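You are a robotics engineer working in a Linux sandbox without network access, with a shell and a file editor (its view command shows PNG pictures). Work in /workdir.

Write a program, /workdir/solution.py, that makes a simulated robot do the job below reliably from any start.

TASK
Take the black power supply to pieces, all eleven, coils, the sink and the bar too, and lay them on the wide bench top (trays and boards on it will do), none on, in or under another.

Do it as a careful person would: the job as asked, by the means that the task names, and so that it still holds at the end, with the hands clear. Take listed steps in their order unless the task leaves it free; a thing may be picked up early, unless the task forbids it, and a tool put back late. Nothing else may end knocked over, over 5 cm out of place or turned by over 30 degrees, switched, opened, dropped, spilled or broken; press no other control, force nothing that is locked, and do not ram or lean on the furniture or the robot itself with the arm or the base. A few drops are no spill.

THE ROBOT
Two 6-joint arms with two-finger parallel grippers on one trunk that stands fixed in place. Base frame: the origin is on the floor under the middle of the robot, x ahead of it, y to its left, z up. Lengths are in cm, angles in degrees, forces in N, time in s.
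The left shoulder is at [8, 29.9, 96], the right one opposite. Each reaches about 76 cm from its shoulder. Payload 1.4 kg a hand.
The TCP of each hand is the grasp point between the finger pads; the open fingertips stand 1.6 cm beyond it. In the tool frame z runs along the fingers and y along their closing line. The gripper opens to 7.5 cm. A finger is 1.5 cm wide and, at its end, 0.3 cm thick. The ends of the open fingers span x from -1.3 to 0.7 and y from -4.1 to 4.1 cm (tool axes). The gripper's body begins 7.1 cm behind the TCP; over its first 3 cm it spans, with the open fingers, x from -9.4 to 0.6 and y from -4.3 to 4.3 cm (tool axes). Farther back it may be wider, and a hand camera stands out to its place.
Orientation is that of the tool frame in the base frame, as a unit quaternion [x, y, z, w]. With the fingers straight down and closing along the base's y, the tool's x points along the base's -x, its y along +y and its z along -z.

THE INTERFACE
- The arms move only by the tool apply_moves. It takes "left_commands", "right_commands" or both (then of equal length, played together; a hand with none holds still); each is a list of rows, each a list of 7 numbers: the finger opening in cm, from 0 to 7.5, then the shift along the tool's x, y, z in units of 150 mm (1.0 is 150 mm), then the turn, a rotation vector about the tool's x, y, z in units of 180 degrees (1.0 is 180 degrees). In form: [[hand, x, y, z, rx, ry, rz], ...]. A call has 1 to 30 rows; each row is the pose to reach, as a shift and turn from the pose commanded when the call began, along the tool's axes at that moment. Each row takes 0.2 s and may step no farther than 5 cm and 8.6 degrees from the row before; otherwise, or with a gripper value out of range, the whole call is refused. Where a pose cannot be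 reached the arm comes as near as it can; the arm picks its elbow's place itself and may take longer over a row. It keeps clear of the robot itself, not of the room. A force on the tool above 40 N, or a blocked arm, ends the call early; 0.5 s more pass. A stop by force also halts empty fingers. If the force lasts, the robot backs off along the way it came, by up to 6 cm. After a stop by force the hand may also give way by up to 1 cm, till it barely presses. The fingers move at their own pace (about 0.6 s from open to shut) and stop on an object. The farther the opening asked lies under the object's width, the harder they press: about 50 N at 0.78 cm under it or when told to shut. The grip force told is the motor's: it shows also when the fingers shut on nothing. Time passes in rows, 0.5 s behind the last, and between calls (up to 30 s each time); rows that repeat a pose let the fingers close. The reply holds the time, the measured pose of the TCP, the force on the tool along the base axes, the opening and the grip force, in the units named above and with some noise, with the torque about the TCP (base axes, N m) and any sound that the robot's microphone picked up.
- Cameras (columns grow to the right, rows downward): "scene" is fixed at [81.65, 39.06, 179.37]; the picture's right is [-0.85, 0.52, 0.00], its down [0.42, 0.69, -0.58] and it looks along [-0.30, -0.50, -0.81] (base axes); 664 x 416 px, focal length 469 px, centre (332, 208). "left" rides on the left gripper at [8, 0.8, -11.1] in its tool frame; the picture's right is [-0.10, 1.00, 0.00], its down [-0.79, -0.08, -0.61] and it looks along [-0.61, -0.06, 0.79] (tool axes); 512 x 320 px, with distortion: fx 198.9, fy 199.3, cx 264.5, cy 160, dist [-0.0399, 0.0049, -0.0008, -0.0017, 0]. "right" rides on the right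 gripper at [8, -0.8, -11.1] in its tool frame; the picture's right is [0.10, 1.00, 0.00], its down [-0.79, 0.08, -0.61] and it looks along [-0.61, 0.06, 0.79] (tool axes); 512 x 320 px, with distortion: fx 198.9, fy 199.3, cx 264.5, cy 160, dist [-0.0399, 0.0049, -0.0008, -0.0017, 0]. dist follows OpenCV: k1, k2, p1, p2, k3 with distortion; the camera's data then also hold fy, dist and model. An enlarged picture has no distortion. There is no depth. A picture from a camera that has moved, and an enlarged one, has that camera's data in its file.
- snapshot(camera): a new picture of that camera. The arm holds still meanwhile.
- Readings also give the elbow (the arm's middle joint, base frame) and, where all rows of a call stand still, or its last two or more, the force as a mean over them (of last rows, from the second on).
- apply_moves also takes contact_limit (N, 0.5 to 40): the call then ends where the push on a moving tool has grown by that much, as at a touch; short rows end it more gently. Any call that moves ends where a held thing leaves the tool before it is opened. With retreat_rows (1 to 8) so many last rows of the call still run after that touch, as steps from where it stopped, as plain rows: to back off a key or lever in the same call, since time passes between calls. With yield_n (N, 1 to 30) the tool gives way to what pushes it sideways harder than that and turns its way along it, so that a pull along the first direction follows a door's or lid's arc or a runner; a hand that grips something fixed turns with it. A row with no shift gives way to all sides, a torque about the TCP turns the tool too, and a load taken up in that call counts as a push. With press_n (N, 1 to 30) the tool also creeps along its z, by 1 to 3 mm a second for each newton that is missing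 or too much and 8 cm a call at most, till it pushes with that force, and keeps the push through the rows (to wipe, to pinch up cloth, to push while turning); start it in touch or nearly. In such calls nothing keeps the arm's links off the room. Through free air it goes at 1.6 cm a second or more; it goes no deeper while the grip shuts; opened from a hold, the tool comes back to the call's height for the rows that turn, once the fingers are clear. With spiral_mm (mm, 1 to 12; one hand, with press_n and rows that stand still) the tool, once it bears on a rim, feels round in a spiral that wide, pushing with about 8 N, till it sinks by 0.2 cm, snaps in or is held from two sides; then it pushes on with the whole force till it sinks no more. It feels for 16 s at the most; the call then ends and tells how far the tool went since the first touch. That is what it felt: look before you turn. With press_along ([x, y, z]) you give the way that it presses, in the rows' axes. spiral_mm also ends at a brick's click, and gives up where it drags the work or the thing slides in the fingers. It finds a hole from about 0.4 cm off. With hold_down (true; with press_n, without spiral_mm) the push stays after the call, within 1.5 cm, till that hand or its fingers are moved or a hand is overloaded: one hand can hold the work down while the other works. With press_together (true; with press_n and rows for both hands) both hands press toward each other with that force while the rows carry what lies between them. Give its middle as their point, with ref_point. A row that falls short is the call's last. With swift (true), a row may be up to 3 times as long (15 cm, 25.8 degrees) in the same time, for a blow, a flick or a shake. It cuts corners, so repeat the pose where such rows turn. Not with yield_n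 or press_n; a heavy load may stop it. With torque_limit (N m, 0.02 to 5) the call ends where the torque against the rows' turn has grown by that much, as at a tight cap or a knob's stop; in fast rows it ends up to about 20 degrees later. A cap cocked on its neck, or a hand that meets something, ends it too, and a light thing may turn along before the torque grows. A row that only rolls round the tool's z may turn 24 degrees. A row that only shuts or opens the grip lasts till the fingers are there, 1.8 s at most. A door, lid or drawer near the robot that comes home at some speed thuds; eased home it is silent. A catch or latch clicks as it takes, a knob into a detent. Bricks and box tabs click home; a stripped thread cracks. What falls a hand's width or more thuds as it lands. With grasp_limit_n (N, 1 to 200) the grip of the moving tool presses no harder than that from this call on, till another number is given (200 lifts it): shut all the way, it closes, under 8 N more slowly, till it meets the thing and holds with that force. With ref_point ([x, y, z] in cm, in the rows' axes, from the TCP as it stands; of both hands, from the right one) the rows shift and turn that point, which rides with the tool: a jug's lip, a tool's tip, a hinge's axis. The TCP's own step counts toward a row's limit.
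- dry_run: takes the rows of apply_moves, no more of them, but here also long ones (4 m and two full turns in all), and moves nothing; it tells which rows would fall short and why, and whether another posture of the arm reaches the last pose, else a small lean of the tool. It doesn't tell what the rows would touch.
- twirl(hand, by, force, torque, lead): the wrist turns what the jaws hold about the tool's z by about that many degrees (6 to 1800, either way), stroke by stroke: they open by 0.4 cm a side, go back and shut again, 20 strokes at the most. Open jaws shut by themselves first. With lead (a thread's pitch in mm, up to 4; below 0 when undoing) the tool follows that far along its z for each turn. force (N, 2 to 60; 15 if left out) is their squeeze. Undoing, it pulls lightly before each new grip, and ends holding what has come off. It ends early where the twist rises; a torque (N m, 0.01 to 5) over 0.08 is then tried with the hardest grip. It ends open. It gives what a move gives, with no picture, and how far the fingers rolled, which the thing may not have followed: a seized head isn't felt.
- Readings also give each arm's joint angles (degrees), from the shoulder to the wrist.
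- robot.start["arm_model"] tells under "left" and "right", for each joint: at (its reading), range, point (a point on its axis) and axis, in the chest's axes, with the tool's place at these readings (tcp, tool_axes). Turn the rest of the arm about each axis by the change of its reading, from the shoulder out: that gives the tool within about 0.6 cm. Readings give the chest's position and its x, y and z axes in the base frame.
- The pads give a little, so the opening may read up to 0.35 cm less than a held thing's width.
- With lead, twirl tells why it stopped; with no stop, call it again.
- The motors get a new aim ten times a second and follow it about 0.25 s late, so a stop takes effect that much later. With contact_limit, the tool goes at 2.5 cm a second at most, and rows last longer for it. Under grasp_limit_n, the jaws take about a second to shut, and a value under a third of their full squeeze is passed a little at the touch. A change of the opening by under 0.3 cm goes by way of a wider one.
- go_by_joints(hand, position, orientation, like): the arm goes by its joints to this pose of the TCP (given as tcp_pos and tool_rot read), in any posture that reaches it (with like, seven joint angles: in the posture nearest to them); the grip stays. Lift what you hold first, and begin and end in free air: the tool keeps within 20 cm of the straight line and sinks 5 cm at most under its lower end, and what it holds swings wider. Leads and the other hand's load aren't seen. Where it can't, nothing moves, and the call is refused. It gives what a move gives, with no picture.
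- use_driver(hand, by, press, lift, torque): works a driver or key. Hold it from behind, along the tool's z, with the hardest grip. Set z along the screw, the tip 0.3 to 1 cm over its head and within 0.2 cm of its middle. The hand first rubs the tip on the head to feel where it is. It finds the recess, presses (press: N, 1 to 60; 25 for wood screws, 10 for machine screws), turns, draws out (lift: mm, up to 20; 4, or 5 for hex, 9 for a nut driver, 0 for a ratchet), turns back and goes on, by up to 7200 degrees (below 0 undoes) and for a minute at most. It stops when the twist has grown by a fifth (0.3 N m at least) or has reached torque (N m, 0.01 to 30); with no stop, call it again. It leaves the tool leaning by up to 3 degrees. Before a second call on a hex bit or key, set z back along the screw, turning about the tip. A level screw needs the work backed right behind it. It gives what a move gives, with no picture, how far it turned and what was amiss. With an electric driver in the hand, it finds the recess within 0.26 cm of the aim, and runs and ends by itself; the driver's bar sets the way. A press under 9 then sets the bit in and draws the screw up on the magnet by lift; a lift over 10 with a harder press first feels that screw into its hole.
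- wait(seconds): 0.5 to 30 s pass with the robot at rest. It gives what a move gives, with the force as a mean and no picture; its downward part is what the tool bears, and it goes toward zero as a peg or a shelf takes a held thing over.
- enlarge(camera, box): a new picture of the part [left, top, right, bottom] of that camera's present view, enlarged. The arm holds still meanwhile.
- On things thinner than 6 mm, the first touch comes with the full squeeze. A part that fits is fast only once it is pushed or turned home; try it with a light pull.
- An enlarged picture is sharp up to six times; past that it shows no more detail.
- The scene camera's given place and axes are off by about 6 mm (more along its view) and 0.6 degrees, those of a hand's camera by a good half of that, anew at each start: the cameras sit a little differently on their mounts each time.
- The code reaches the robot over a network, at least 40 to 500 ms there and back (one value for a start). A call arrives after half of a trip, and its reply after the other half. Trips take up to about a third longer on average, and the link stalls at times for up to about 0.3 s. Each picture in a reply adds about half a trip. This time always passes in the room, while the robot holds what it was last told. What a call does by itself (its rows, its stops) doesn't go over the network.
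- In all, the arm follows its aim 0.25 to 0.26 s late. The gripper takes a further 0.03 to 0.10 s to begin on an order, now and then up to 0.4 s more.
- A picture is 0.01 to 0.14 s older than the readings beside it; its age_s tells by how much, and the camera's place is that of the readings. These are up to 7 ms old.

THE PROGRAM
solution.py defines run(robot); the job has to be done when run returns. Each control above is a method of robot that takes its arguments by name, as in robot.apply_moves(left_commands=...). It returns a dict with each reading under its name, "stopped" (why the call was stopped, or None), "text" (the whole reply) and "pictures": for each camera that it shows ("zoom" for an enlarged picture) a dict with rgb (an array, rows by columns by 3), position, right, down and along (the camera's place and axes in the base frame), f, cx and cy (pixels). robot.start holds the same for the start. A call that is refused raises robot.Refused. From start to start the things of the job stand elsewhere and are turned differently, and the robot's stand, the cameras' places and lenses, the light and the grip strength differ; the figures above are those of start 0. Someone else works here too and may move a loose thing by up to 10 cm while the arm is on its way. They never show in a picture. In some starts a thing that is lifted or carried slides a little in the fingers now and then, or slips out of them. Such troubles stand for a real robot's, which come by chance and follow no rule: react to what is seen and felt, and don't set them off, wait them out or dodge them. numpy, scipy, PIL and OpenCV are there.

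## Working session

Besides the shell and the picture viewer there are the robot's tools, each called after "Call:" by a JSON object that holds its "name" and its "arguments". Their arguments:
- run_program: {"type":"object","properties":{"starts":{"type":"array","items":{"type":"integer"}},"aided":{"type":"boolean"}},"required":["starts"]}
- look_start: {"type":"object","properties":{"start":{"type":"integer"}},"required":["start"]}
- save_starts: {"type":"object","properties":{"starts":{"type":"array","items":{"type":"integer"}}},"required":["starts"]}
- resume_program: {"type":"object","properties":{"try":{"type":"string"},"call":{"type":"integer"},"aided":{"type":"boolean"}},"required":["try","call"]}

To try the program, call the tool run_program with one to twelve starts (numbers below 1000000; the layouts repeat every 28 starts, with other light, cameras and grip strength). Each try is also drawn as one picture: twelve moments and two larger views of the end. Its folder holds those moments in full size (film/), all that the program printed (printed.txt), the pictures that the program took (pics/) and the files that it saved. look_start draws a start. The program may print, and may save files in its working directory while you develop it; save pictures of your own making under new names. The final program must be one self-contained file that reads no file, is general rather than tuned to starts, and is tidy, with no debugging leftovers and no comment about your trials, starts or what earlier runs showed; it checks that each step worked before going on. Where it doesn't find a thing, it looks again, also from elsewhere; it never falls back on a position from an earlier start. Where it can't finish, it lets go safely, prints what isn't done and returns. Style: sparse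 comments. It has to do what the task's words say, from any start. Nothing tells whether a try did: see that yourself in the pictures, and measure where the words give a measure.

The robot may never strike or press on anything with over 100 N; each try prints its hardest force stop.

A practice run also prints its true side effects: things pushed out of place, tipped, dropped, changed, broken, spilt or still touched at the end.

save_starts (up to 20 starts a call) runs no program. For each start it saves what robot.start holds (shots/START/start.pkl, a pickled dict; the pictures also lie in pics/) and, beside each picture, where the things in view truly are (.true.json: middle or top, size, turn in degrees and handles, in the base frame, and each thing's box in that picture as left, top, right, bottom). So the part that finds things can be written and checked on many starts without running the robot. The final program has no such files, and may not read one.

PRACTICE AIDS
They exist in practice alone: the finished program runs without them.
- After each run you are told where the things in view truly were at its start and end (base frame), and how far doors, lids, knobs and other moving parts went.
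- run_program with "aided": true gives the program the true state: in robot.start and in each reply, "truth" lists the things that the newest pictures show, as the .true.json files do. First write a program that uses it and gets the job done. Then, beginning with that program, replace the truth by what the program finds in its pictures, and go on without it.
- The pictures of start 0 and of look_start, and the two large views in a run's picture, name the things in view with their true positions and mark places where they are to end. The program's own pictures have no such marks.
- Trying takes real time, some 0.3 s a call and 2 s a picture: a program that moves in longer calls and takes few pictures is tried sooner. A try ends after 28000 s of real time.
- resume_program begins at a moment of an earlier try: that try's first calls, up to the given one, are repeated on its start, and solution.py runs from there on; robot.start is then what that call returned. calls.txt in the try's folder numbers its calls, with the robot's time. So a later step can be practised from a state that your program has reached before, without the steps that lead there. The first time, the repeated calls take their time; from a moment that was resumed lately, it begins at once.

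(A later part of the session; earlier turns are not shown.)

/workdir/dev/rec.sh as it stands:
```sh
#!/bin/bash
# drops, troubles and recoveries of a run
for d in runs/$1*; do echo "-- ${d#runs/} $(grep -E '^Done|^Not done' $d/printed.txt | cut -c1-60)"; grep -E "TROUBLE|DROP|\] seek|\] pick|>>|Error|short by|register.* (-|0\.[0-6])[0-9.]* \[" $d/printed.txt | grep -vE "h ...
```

Call:
{"name": "run_program", "arguments": {"starts": [18,22,9,5,2,14], "aided": true}}

```text
start 18: the program ran to its end; ended at 934 s after 501 calls; force stops 0; side effects: none; picture: runs/024_start18/film.png
truly, at the start (base frame, cm): wide bench top top [65.0, 3.0, 76.0], turned -90.0 degrees; black supply chassis middle [53.8, 22.9, 80.1], turned -72.0 degrees; supply circuit board middle [55.7, 23.5, 78.7], turned -72.0 degrees; dusty supply fan middle [47.7, 24.0, 80.2], turned -72.0 degrees; black supply hood middle [53.8, 22.9, 81.4], turned -72.0 degrees; brass hood screw middle [58.2, 29.5, 84.9], turned -72.0 degrees; brass hood screw middle [49.5, 16.2, 84.9], turned -72.0 degrees
truly, at the end (base frame, cm): wide bench top top [65.0, 3.0, 76.0], turned -90.0 degrees; black supply chassis middle [52.3, 14.8, 80.1], turned -94.0 degrees; supply circuit board middle [54.9, 31.0, 77.9], turned -31.0 degrees; comb heat sink middle [51.7, 53.7, 78.4], turned -97.0 degrees; dusty supply fan middle [55.2, 59.4, 80.0], turned 13.0 degrees; leaved steel core middle [56.8, 48.6, 78.5], turned -66.0 degrees; taped choke coil middle [51.2, 49.2, 77.8], turned -17.0 degrees; taped choke coil middle [62.7, 47.6, 77.8], turned -7.0 degrees; leaved steel bar middle [59.0, 52.7, 76.6], turned -27.0 degrees; black supply hood middle [57.3, -43.1, 81.1], turned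 -169.0 degrees; brass hood screw middle [50.4, 63.8, 77.1], turned -24.0 degrees; brass hood screw middle [48.7, 58.7, 76.7], turned -159.0 degrees
truly, parts that move: supply rocker switch turns from -11 (shut) to 11 (open) degrees: -11 at the start, -11 to -11 on the way, -11 at the end; scrap scale tare button slides from 0 (shut) to 2 (open) mm: -0 at the start, -0 to -0 on the way, -0 at the end; supply fan wheel turns from 0 (shut) to 360 (open) degrees: 0 at the start, 0 to 0 on the way, 0 at the end
] 4 1.70 [53.32 18.44 78.19] [0.03 0.13 0.99]
[481 890] pick board left 9.3 [52.66 18.63 79.12] up [0.01 0.03 1.  ] along [ 0.33 -0.11 -0.94] width 3.400000000000001
[483 898] register board 1.64 [ 0.1 -0.1  0. ]
[492 913] lay board [54.   30.   78.58] turn [-1.28  7.99 69.89]
[494 921] down [0.54 0.26 0.47] [ 1.  -1.3 -0.3] 3.61
[498 926] register board 2.24 [0.45 0.15 0.  ]
Done.
[501 934] end

start 22: the program ran to its end; ended at 1140 s after 555 calls; force stops 0; side effects: none; picture: runs/024_start22/film.png
truly, at the start (base frame, cm): wide bench top top [65.0, -12.0, 76.0], turned -90.0 degrees; black supply chassis middle [52.6, 10.7, 80.1], turned -100.0 degrees; dusty supply fan middle [47.7, 14.6, 80.2], turned -100.0 degrees; black supply hood middle [52.6, 10.7, 81.4], turned -100.0 degrees; brass hood screw middle [59.6, 14.5, 84.9], turned -100.0 degrees
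truly, at the end (base frame, cm): wide bench top top [65.0, -12.0, 76.0], turned -90.0 degrees; black supply chassis middle [51.7, 10.8, 80.1], turned -106.0 degrees; supply circuit board middle [53.6, 10.3, 78.7], turned -106.0 degrees; comb heat sink middle [52.1, 7.0, 79.2], turned -104.0 degrees; dusty supply fan middle [60.7, 47.1, 80.0], turned -9.0 degrees; leaved steel core middle [47.0, 7.7, 78.8], turned -106.0 degrees; taped choke coil middle [47.4, 8.9, 79.3], turned -106.0 degrees; taped choke coil middle [46.7, 6.5, 79.3], turned -106.0 degrees; black supply hood middle [58.1, -37.5, 81.1], turned 110.0 degrees; brass hood screw middle [60.6, 30.7, 76.7], turned -1.0 degrees
truly, parts that move: scrap scale tare button slides from 0 (shut) to 2 (open) mm: -0 at the start, -0 to -0 on the way, -0 at the end; supply fan wheel turns from 0 (shut) to 360 (open) degrees: 0 at the start, 0 to 0 on the way, 0 at the end; supply rocker switch turns from -11 (shut) to 11 (open) degrees: -11 at the start, -11 to -11 on the way, -11 at the end
sight l score 0.56 share 0.67 surprise 2.3 [-0.08  0.1  -0.05]
[549 1115] sight l score 0.47 share 0.62 surprise 3.1 [ 0.04 -0.05  0.1 ]
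[550 1115] seek sink left [51.41  7.04 79.48] 4 0.68 [52.41  6.93 78.5 ] [-0.81 -0.18 -0.55]
[551 1136] TROUBLE it cannot be got at ['step:1758', 'recover:1750'] w 7.5 1.41
sink: it cannot be got at
Not done: sink, coils, second coil, core, board
[555 1140] end

start 9: the program ran to its end; ended at 928 s after 477 calls; force stops 0; side effects: none; picture: runs/024_start9/film.png
truly, at the start (base frame, cm): wide bench top top [60.0, -2.0, 76.0], turned -90.0 degrees; black supply chassis middle [52.4, 22.4, 80.1], turned -116.0 degrees; dusty supply fan middle [48.8, 27.5, 80.2], turned -116.0 degrees; black supply hood middle [52.4, 22.4, 81.4], turned -116.0 degrees; brass hood screw middle [60.2, 24.1, 84.9], turned -116.0 degrees; brass hood screw middle [44.7, 20.7, 84.9], turned -116.0 degrees
truly, at the end (base frame, cm): wide bench top top [60.0, -2.0, 76.0], turned -90.0 degrees; black supply chassis middle [47.9, 3.5, 80.1], turned -99.0 degrees; supply circuit board middle [49.9, 3.2, 78.7], turned -99.0 degrees; comb heat sink middle [49.2, -1.0, 79.4], turned -99.0 degrees; dusty supply fan middle [45.1, 7.1, 79.7], turned -96.0 degrees; leaved steel core middle [43.7, -0.2, 78.8], turned -99.0 degrees; taped choke coil middle [43.9, 1.0, 79.3], turned -99.0 degrees; taped choke coil middle [43.5, -1.4, 79.3], turned -99.0 degrees; leaved steel bar middle [43.7, -0.2, 81.9], turned -99.0 degrees; black supply hood middle [51.5, -46.3, 81.1], turned 180.0 degrees; brass hood screw middle [44.7, 56.8, 77.1], turned 7.0 degrees; brass hood screw middle [50.1, 52.7, 77.1], turned 171.0 degrees
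truly, parts that move: scrap scale tare button slides from 0 (shut) to 2 (open) mm: -0 at the start, -0 to -0 on the way, -0 at the end; supply rocker switch turns from -11 (shut) to 11 (open) degrees: -11 at the start, -11 to -11 on the way, -11 at the end; supply fan wheel turns from 0 (shut) to 360 (open) degrees: 0 at the start, 0 to 0 on the way, 0 at the end
 l score 0.47 share 0.62 surprise 1.8 [-0.01  0.02  0.07]
[471 907] sight l score 0.51 share 0.62 surprise 1.4 [ 0.05 -0.01  0.02]
[472 907] seek fan left [46.04  7.07 79.71] 4 1.36 [45.68  7.19 79.49] [ 0.66 -0.75  0.01]
[473 923] TROUBLE it cannot be got at ['step:1758', 'recover:1750'] w 7.47 1.39
fan: it cannot be got at
Not done: fan, bar, sink, coils, second coil, core, board
[477 927] end

start 5: the program ran to its end; ended at 1214 s after 541 calls; force stops 0; side effects: none; picture: runs/024_start5/film.png
truly, at the start (base frame, cm): wide bench top top [50.0, -12.0, 76.0], turned -90.0 degrees; black supply chassis middle [40.2, 12.9, 80.1], turned -94.0 degrees; supply circuit board middle [42.2, 12.8, 78.7], turned -94.0 degrees; dusty supply fan middle [34.9, 16.3, 80.2], turned -94.0 degrees; black supply hood middle [40.2, 12.9, 81.4], turned -94.0 degrees; brass hood screw middle [46.7, 17.4, 84.9], turned -94.0 degrees; brass hood screw middle [33.6, 8.4, 84.9], turned -94.0 degrees; dust brush middle [60.0, 23.0, 76.8], turned -86.0 degrees; scrap scale tare button middle [60.4, 41.0, 77.9], slid to -0.0 (shut 0.0, open 0.2); thumb screw middle [64.2, 5.0, 84.9], turned -90.0 degrees; mended supply connector middle [67.5, 31.0, 76.5], turned 0.0 degrees; start bridge middle [67.5, 33.0, 76.5], turned 0.0 degrees; sleeved loom middle [68.9, 24.6, 76.8]; supply rocker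 switch middle [72.4, 21.6, 80.6], turned to -11.0 degrees (shut -11.0, open 11.0)
truly, at the end (base frame, cm): wide bench top top [50.0, -12.0, 76.0], turned -90.0 degrees; black supply chassis middle [41.4, 4.3, 80.1], turned -97.0 degrees; supply circuit board middle [39.1, 25.7, 77.9], turned -28.0 degrees; comb heat sink middle [39.1, 17.6, 78.4], turned -86.0 degrees; dusty supply fan middle [34.9, 48.5, 80.0], turned 0.0 degrees; leaved steel core middle [48.3, 36.8, 78.5], turned -100.0 degrees; taped choke coil middle [37.6, 41.9, 77.8], turned -10.0 degrees; taped choke coil middle [43.2, 37.8, 77.2], turned 177.0 degrees; leaved steel bar middle [46.9, 43.0, 76.6], turned -10.0 degrees; black supply hood middle [41.1, -38.2, 81.1], turned -150.0 degrees; brass hood screw middle [47.4, 48.0, 77.1], turned -9.0 degrees; brass hood screw middle [41.7, 48.1, 77.1], turned -178.0 degrees; copper coil middle [60.2, -36.0, 77.8], turned -125.0 degrees; choke core middle [60.5, -34.7, 77.8], turned -125.0 degrees; scrap scale tare button middle [60.4, 41.0, 77.9], slid to -0.0 (shut 0.0, open 0.2); copper coil middle [61.6, -33.9, 77.8], turned -125.0 degrees
truly, parts that move: scrap scale tare button slides from 0 (shut) to 2 (open) mm: -0 at the start, -0 to -0 on the way, -0 at the end; supply rocker switch turns from -11 (shut) to 11 (open) degrees: -11 at the start, -11 to -11 on the way, -11 at the end
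rise 54.2 [ 0.56 -0.69 -0.43]
[527 1178] pull 2.575558470534858 0.2306497230903375 [  1.6  -0.8 -11.4] 3.58
[528 1180] >> heard: pop
[528 1180] pull 1.9976967015014537 2.0018560842890167 [-0.1 -0.4 -3.2] 3.58
[532 1192] lay board [39.   26.   79.02] turn [ 0.  0. 70.]
[534 1200] down [ 0.01 -0.03  1.11] [ 0.4 -0.7 10. ] 3.57
[538 1207] register board 2.31 [ 0.15 -0.3   0.  ]
Done.
[541 1214] end

start 2: the program ran to its end; ended at 1196 s after 509 calls; force stops 0; side effects: none; picture: runs/024_start2/film.png
truly, at the start (base frame, cm): wide bench top top [50.0, -2.0, 76.0], turned -90.0 degrees; black supply chassis middle [45.1, 5.7, 80.1], turned -43.0 degrees; dusty supply fan middle [39.2, 3.7, 80.2], turned -43.0 degrees; black supply hood middle [45.1, 5.7, 81.4], turned -43.0 degrees; brass hood screw middle [45.7, 13.6, 84.9], turned -43.0 degrees; brass hood screw middle [44.6, -2.2, 84.9], turned -43.0 degrees; choke core middle [60.6, -24.7, 77.8], turned -125.0 degrees; copper coil middle [60.2, -26.0, 77.8], turned -125.0 degrees; copper coil middle [61.6, -23.9, 77.8], turned -125.0 degrees; pliers middle [65.4, -12.8, 76.8], turned -15.0 degrees; steel yoke middle [63.1, -26.5, 77.8], turned -125.0 degrees; dust brush middle [60.0, 33.0, 76.8], turned -86.0 degrees; copper coil middle [61.5, -32.9, 77.8], turned -70.0 degrees; supply hood middle [70.0, 10.0, 80.4], turned -90.0 degrees; choke core middle [61.5, -34.2, 77.8], turned -70.0 degrees; copper coil middle [62.3, -35.2, 77.8], turned -70.0 degrees
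truly, at the end (base frame, cm): wide bench top top [50.0, -2.0, 76.0], turned -90.0 degrees; black supply chassis middle [41.8, 2.9, 80.1], turned -95.0 degrees; supply circuit board middle [40.2, 20.2, 77.9], turned -46.0 degrees; dusty supply fan middle [52.5, 47.7, 80.0], turned -36.0 degrees; leaved steel core middle [37.2, 44.0, 78.5], turned -27.0 degrees; taped choke coil middle [48.8, 42.1, 77.8], turned -38.0 degrees; black supply hood middle [40.9, -54.5, 81.1], turned -177.0 degrees; brass hood screw middle [48.3, 54.7, 77.1], turned 84.0 degrees; choke core middle [61.5, -34.2, 77.8], turned -70.0 degrees; copper coil middle [61.5, -32.9, 77.8], turned -70.0 degrees; dust brush middle [60.0, 33.0, 76.8], turned -86.0 degrees; copper coil middle [60.2, -26.0, 77.8], turned -125.0 degrees; copper coil middle [62.3, -35.2, 77.8], turned -70.0 degrees; choke core middle [60.6, -24.7, 77.8], turned -125.0 degrees; scrap scale tare button middle [60.4, 51.0, 77.9], slid to -0.0 (shut 0.0, open 0.2); copper coil middle [61.6, -23.9, 77.8], turned -125.0 degrees
truly, parts that move: scrap scale tare button slides from 0 (shut) to 2 (open) mm: -0 at the start, -0 to -0 on the way, -0 at the end; supply fan wheel turns from 0 (shut) to 360 (open) degrees: 0 at the start, 0 to 0 on the way, 0 at the end; supply rocker switch turns from -11 (shut) to 11 (open) degrees: -11 at the start, -11 to -11 on the way, -11 at the end
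prise 41.5 [ 0.81 -0.28 -0.04]
[495 1159] >> heard: pop
[495 1159] pull 2.3414268207625923 0.47829869639062395 [ 1.9 -1.6 -3.9] 3.56
[496 1161] pull 1.6280973919606083 2.3974031413073504 [ 0.2 -0.5 -1.8] 3.56
[500 1173] lay board [40.   20.   79.12] turn [-0. -0. 50.]
[502 1180] down [-0.14  0.08  0.06] [ 1.1 -0.8  2.5] 3.56
[506 1187] register board 2.48 [ 0.   -0.45  0.  ]
Done.
[509 1195] end

start 14: the program ran to its end; ended at 1515 s after 654 calls; force stops 0; side effects: none; picture: runs/024_start14/film.png
truly, at the start (base frame, cm): wide bench top top [55.0, -7.0, 76.0], turned -90.0 degrees; black supply chassis middle [46.4, -1.6, 80.1], turned -89.0 degrees; dusty supply fan middle [40.8, 1.3, 80.2], turned -89.0 degrees; black supply hood middle [46.4, -1.6, 81.4], turned -89.0 degrees; brass hood screw middle [52.5, 3.5, 84.9], turned -89.0 degrees; brass hood screw middle [40.2, -6.7, 84.9], turned -89.0 degrees; choke core middle [65.6, -29.7, 77.8], turned -125.0 degrees; copper coil middle [65.2, -31.0, 77.8], turned -125.0 degrees
truly, at the end (base frame, cm): wide bench top top [55.0, -7.0, 76.0], turned -90.0 degrees; black supply chassis middle [46.5, 4.1, 80.1], turned -96.0 degrees; supply circuit board middle [51.4, 21.2, 77.9], turned -68.0 degrees; comb heat sink middle [54.7, 42.3, 78.4], turned -55.0 degrees; dusty supply fan middle [36.8, 19.4, 77.2], turned -37.0 degrees; leaved steel core middle [42.4, 0.3, 79.0], turned -97.0 degrees; taped choke coil middle [54.7, 37.0, 77.8], turned -88.0 degrees; black supply hood middle [47.5, -52.2, 81.1], turned -177.0 degrees; brass hood screw middle [53.7, 47.5, 77.1], turned 43.0 degrees; brass hood screw middle [57.9, 22.1, 76.7], turned 176.0 degrees; copper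 coil middle [65.2, -31.0, 77.8], turned -125.0 degrees; choke core middle [65.6, -29.7, 77.8], turned -125.0 degrees; choke core middle [66.5, -39.2, 77.8], turned -70.0 degrees; copper coil middle [66.5, -37.9, 77.8], turned -70.0 degrees
truly, parts that move: scrap scale tare button slides from 0 (shut) to 2 (open) mm: -0 at the start, -0 to -0 on the way, -0 at the end; supply fan wheel turns from 0 (shut) to 360 (open) degrees: 0 at the start, 0 to 0 on the way, 0 at the end; supply rocker switch turns from -11 (shut) to 11 (open) degrees: -11 at the start, -11 to -11 on the way, -11 at the end
. ] 3.56
[640 1480] pull 3.531285664884848 0.4012119255255868 [  0.7  -1.6 -11.7] 3.56
[641 1482] >> heard: pop
[641 1482] pull 1.5070126545192863 3.6302640764716614 [ 0.8  0.6 -2.5] 3.56
[645 1494] lay board [53.   21.   79.09] turn [ 0. -0. 30.]
[647 1501] down [-0.03 -0.03  0.12] [-0.4 -0.3  2.9] 3.56
[651 1507] register board 2.27 [-0.15 -0.15  0.  ]
Not done: core (not found)
[654 1515] end
```

```bash
cd /workdir; dev/rec.sh 024 125 22
```

```text
-- 024_start14 Not done: core (not found)
147 >> stopped in row 19 (left hand): the held thing left the tool
147 ! it slipped unscrew:1496, lay:1405, check_hold:1236] w 0.0 7.5
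159 seek near screw left 13 1.6 [44.6 23.1 76.4] [ 1. -0.0 -0.0]
165 seek near screw left 4 1.7 [44.6 23.1 76.4] [-0.0 1. 0.0]
230 DROP fan [43.5 20.1 89.0]
232 ! it slipped take_out:1573, lay:1405, check_hold:1236] w 0.0 0.0
245 seek fan left 13 3.0 [38.4 19.5 77.1] [-0.0 1. 0. ]
251 seek fan left 4 2.8 [38.1 19.6 77.3] [ 0. -1. 0.0]
306 DROP sink [52.6 19.9 90.2]
307 >> heard: thud
308 ! it slipped take_out:1573, lay:1405, check_hold:1236] w 0.0 0.01
320 seek sink left 13 0.7 [56.4 21.1 78.5] [ 0.0 -1. 0.0]
329 seek sink left 13 -0.1 [39.1 -5.1 78.4] [0.0 0.0 1. ]
335 seek sink left 4 0.7 [56.4 21.2 78.6] [ 0.0 -0.9 0.1]
336 pick sink left 9.7 [56.1 21.1 80.7] up [-0. 0.0 1. ] along [ 0.3 0.0 -0.9] width 1.1999999999999995
427 DROP core [40.7 -4.4 88.5]
429 ! it slipped take_out:1572, lift:1394, check_hold:1236] w 0.0 0.0
445 seek core left 13 0.7 [42.8 -4.2 79.0] [-0.1 -0.8 0.5]
454 seek core left 4 0.4 [42.8 -4.7 78.2] [-0.1 -0.9 0.3]
455 pick core left 4.1 [42.7 -3.6 80.7 ] up [-0. -0.1 0.9] along [ 0.3 0.1 -0.9] width 1.2000000000000002
457 register core 0.1 [-0.1 -0.3 0. ]
461 short by [0.3 0.3 1.4] [-0.4 -0.5 0.0] [-0.5 -2.1 4.6] [ 45. 57.4 0. 55.3 60. 107.7 41.6] [-16.3 -3.5 0. 102.7 77.2 88.9 
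-- 024_start18 Done.
157 register near screw 0.2 [ 0.6 -1.5 0. ]
164 seek near screw left 13 1.5 [48.4 58.7 76.6] [-0.8 0.3 -0.3]
170 seek near screw left 4 1.6 [48.6 58.7 76.4] [-0.9 -0.1 -0.0]
283 DROP sink [54.7 9.7 89.8]
285 ! it slipped take_out:1572, lift:1394, check_hold:1236] w 0.0 0.02
300 seek sink left 13 1.0 [55.1 9.3 79.1] [0. 1. 0.]
309 seek sink left 4 0.8 [55.2 9.3 79.5] [0. 0.0 1. ]
413 register core 0.6 [ 0. -0.1 0. ]
432 >> stopped in row 18 (right hand): the arm was blocked (hand on something outside)
455 DROP board [52.4 18.8 88.5]
456 >> heard: thud
457 ! it slipped take_out:1573, lay:1405, check_hold:1236] w 0.0 0.0
471 seek board left 13 1.4 [53.9 18.1 78.1] [-0.0 -0. 1. ]
480 seek board left 4 1.7 [53.3 18.4 78.1] [0.0 0.1 0.9]
481 pick board left 9.3 [52.6 18.6 79.1] up [0.0 0.0 1. ] along [ 0.3 -0.1 -0.9] width 3.400000000000001
-- 024_start2 Done.
225 DROP bar [38.1 12.7 88.7]
226 >> heard: thud
227 ! it slipped take_out:1573, lay:1405, check_hold:1236] w 0.0 0.01
243 seek bar left 13 2.1 [38.2 12.5 76.6 ] [-0.0 0.0 1. ]
252 seek bar left 4 2.0 [38.2 12.4 76.5] [-0.0 0.0 1. ]
253 pick bar left 6.0 [38.2 12.4 78.1] up [-0.0 -0.0 1. ] along [ 0.0 0.0 -1. ] width 2.200000000000002
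324 DROP coils [38.2 -2.2 89.4]
326 ! it slipped take_out:1572, lift:1394, check_hold:1236] w 0.0 0.0
341 seek coils left 13 1.4 [38.5 3.3 78.1] [ 0.0 -0.0 1. ]
350 seek coils left 4 1.3 [38.6 3.3 78.4] [0. 0. 1.]
359 seek second coil left 13 1.0 [42.0 -2.9 78.7 ] [0.0 0.0 1. ]
368 seek second coil left 4 1.0 [41.8 -2.8 78.3] [ 0.0 1. -0.0]
369 pick coils left 9.7 [38.5 3.1 79.8] up [ 0. -0. 1.] along [ 0.1 0.1 -0.9] width 3.6
396 seek second coil left 13 1.0 [42.1 -2.9 78.4] [ 0.0 0.0 -1. ]
405 seek second coil left 4 1.0 [41.8 -2.8 78.6] [-0.0 -0.0 1. ]
406 pick second coil left 7.8 [41.2 -2.5 81.3] up [0.0 0.0 1. ] along [ 0.3 -0.1 -0.9] width 2.4000000000000004
-- 024_start22 Not done: sink, coils, second coil, core, board
93 >> heard: thud
93 >> stopped in row 14 (left hand): the held thing left the tool
93 ! it slipped unscrew:1496, lay:1405, check_hold:1236] w 0.0 7.49
105 seek far screw left 13 1.6 [59.4 31.4 76.4] [ 0.2 0.9 -0.0]
111 seek far screw left 4 1.7 [59.6 31.3 76.4] [-0.9 0.0 0.1 ]
258 DROP bar [46.9 7.4 88.2]
260 ! it slipped take_out:1572, lift:1394, check_hold:1236] w 0.0 0.02
276 seek bar left 13 0.2 [46.6 7.7 81.4] [ 0. -0.0 1. ]
285 seek bar left 4 0.7 [45.8 7.8 81.7] [-0.0 -0.0 1. ]
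286 ! it cannot be got at recover:1750] w 7.4 0.02
299 seek bar left 13 0.2 [46.2 8.2 82.1] [-0.0 -1. 0.0]
308 seek bar left 4 0.7 [46.2 8.0 81.6] [ 0.0 -0.0 1. ]
309 pick bar left 2.9 [46.4 7.9 83.2] up [-0.0 -0.0 1. ] along [ 0.1 0.0 -0.9] width 3.9000000000000004
311 register bar 0.2 [ 0.3 -0.3 0. ]
359 ! it slipped take_out:1572, lift:1394, check_hold:1236] w 0.0 0.0
374 seek sink left 13 0.7 [51.7 7.3 79.4 ] [-0.8 -0.0 -0.5]
383 seek sink left 4 0.8 [51.5 7.3 79.4] [0.6 0.1 0.7]
384 ! it cannot be got at recover:1750] w 7.5 0.0
397 seek sink left 13 0.8 [51.3 7.1 79.0] [-0.7 0.0 -0.6]
406 seek sink left 4 0.9 [51.6 7.5 78.8] [-0.7 -0.0 0.6]
407 ! it cannot be got at recover:1750] w 7.5 1.41
419 seek sink left 13 0.7 [51.9 7.1 78.3] [-1. 0.0 -0.0]
-- 024_start5 Done.
165 >> stopped in row 27 (right hand): the held thing left the tool
165 ! it slipped lift_hood:1523, lay:1405, check_hold:1236] w 7.4 0.01
176 seek hood right 13 0.8 [ 40.5 -38.9 81.0] [0.0 0.0 1. ]
182 seek hood right 13 0.8 [ 40.6 -38.5 80.9] [0.0 0.0 1. ]
188 seek hood right 13 -0.0 [ 34.3 -29.0 86.5] [0.3 0.8 0.3]
194 seek hood right 13 0.5 [44.3 1.0 83.4] [0.1 0.5 0.8]
200 seek hood right 4 0.8 [ 40.6 -38.7 81.0] [0.0 0.0 1. ]
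282 DROP sink [42.7 5.6 91.0]
284 ! it slipped take_out:1573, lay:1405, check_hold:1236] w 0.0 0.04
299 seek sink left 13 1.0 [44.0 5.4 80.1] [-0.0 -0.3 0.9]
308 seek sink left 4 1.1 [43.9 5.4 79.9] [-0. 0.3 0.9]
309 pick sink left 9.0 [43.8 5.4 82.7] up [0. 0. 1.] along [ 0.1 -0.0 -0.9] width 1.1999999999999984
321 >> heard: thud
321 >> stopped in row 13 (left hand): the held thing left the tool
321 ! it slipped recover:1743, pick_up:1708, lay:1405, check_hold:1236] w 0.0 0.04
334 seek sink left 13 0.8 [39.2 17.8 78.4] [-0.0 -1. -0.0]
343 seek sink left 13 0.7 [38.9 17.1 78.4] [-0.0 0.0 1. ]
349 seek sink left 4 0.7 [39.3 17.5 78.1] [-0.0 0. 1. ]
393 DROP second coil [40.1 41.6 86.8]
395 ! it slipped part_coils:1647, lift:1394, check_hold:1236] w 0.0 0.01
408 seek second coil left 13 1.6 [41.4 41.3 77.1] [-1. 0.0 0.0]
414 seek second coil left 4 1.4 [41.5 41.5 76.9] [-1. 0.0 0.0]
-- 024_start9 Not done: fan, bar, sink, coils, second coil, core, board
224 DROP fan [43.2 8.1 88.5]
226 ! it slipped take_out:1572, lift:1394, check_hold:1236] w 0.0 0.0
242 seek fan left 13 1.2 [45.6 7.6 79.5] [ 0.1 0.8 -0.4]
251 seek fan left 4 1.3 [45.4 7.2 80.4] [-0.0 0.9 -0.1 ]
252 ! it cannot be got at recover:1750] w 7.4 0.0
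265 seek fan left 13 1.2 [45.4 7.5 79.7] [-0.1 0.8 0.5]
274 seek fan left 4 1.3 [45.9 7.1 79.5] [-0.0 -0.8 0.5]
275 ! it cannot be got at recover:1750] w 7.4 1.39
287 seek fan left 13 1.1 [45.2 7.0 79.5] [0.7 0.6 0. ]
296 seek fan left 4 1.2 [45.8 7.0 79.5] [0.0 0.8 0.5]
297 ! it cannot be got at recover:1750] w 7.4 1.39
309 seek fan left 13 1.1 [45.6 7.1 80.2 ] [ 0.6 -0.7 0.1]
318 seek fan left 4 1.3 [45.5 7.1 79.6] [ 0.0 0.7 -0.6]
319 ! it cannot be got at recover:1750] w 7.4 1.39
331 seek fan left 13 1.1 [45.7 6.8 79.3] [-0.0 -0.8 -0.5]
340 seek fan left 4 1.3 [46.1 7.1 80.0] [-0.5 0.8 0.0]
341 ! it cannot be got at recover:1750] w 7.4 1.39
353 seek fan left 13 1.1 [45.7 7.2 79.5] [-0.0 -0.7 -0.6]
362 seek fan left 4 1.3 [45.6 7.2 79.7] [0.4 0.8 0.2 ]
363 ! it cannot be got at recover:1750] w 7.4 1.39
375 seek fan left 13 1.2 [45.8 7.5 79.6] [-0.2 -0.8 -0.5]
384 seek fan left 4 1.3 [45.6 7.3 80.5] [ 0.0 -0.9 0.1 ]
```

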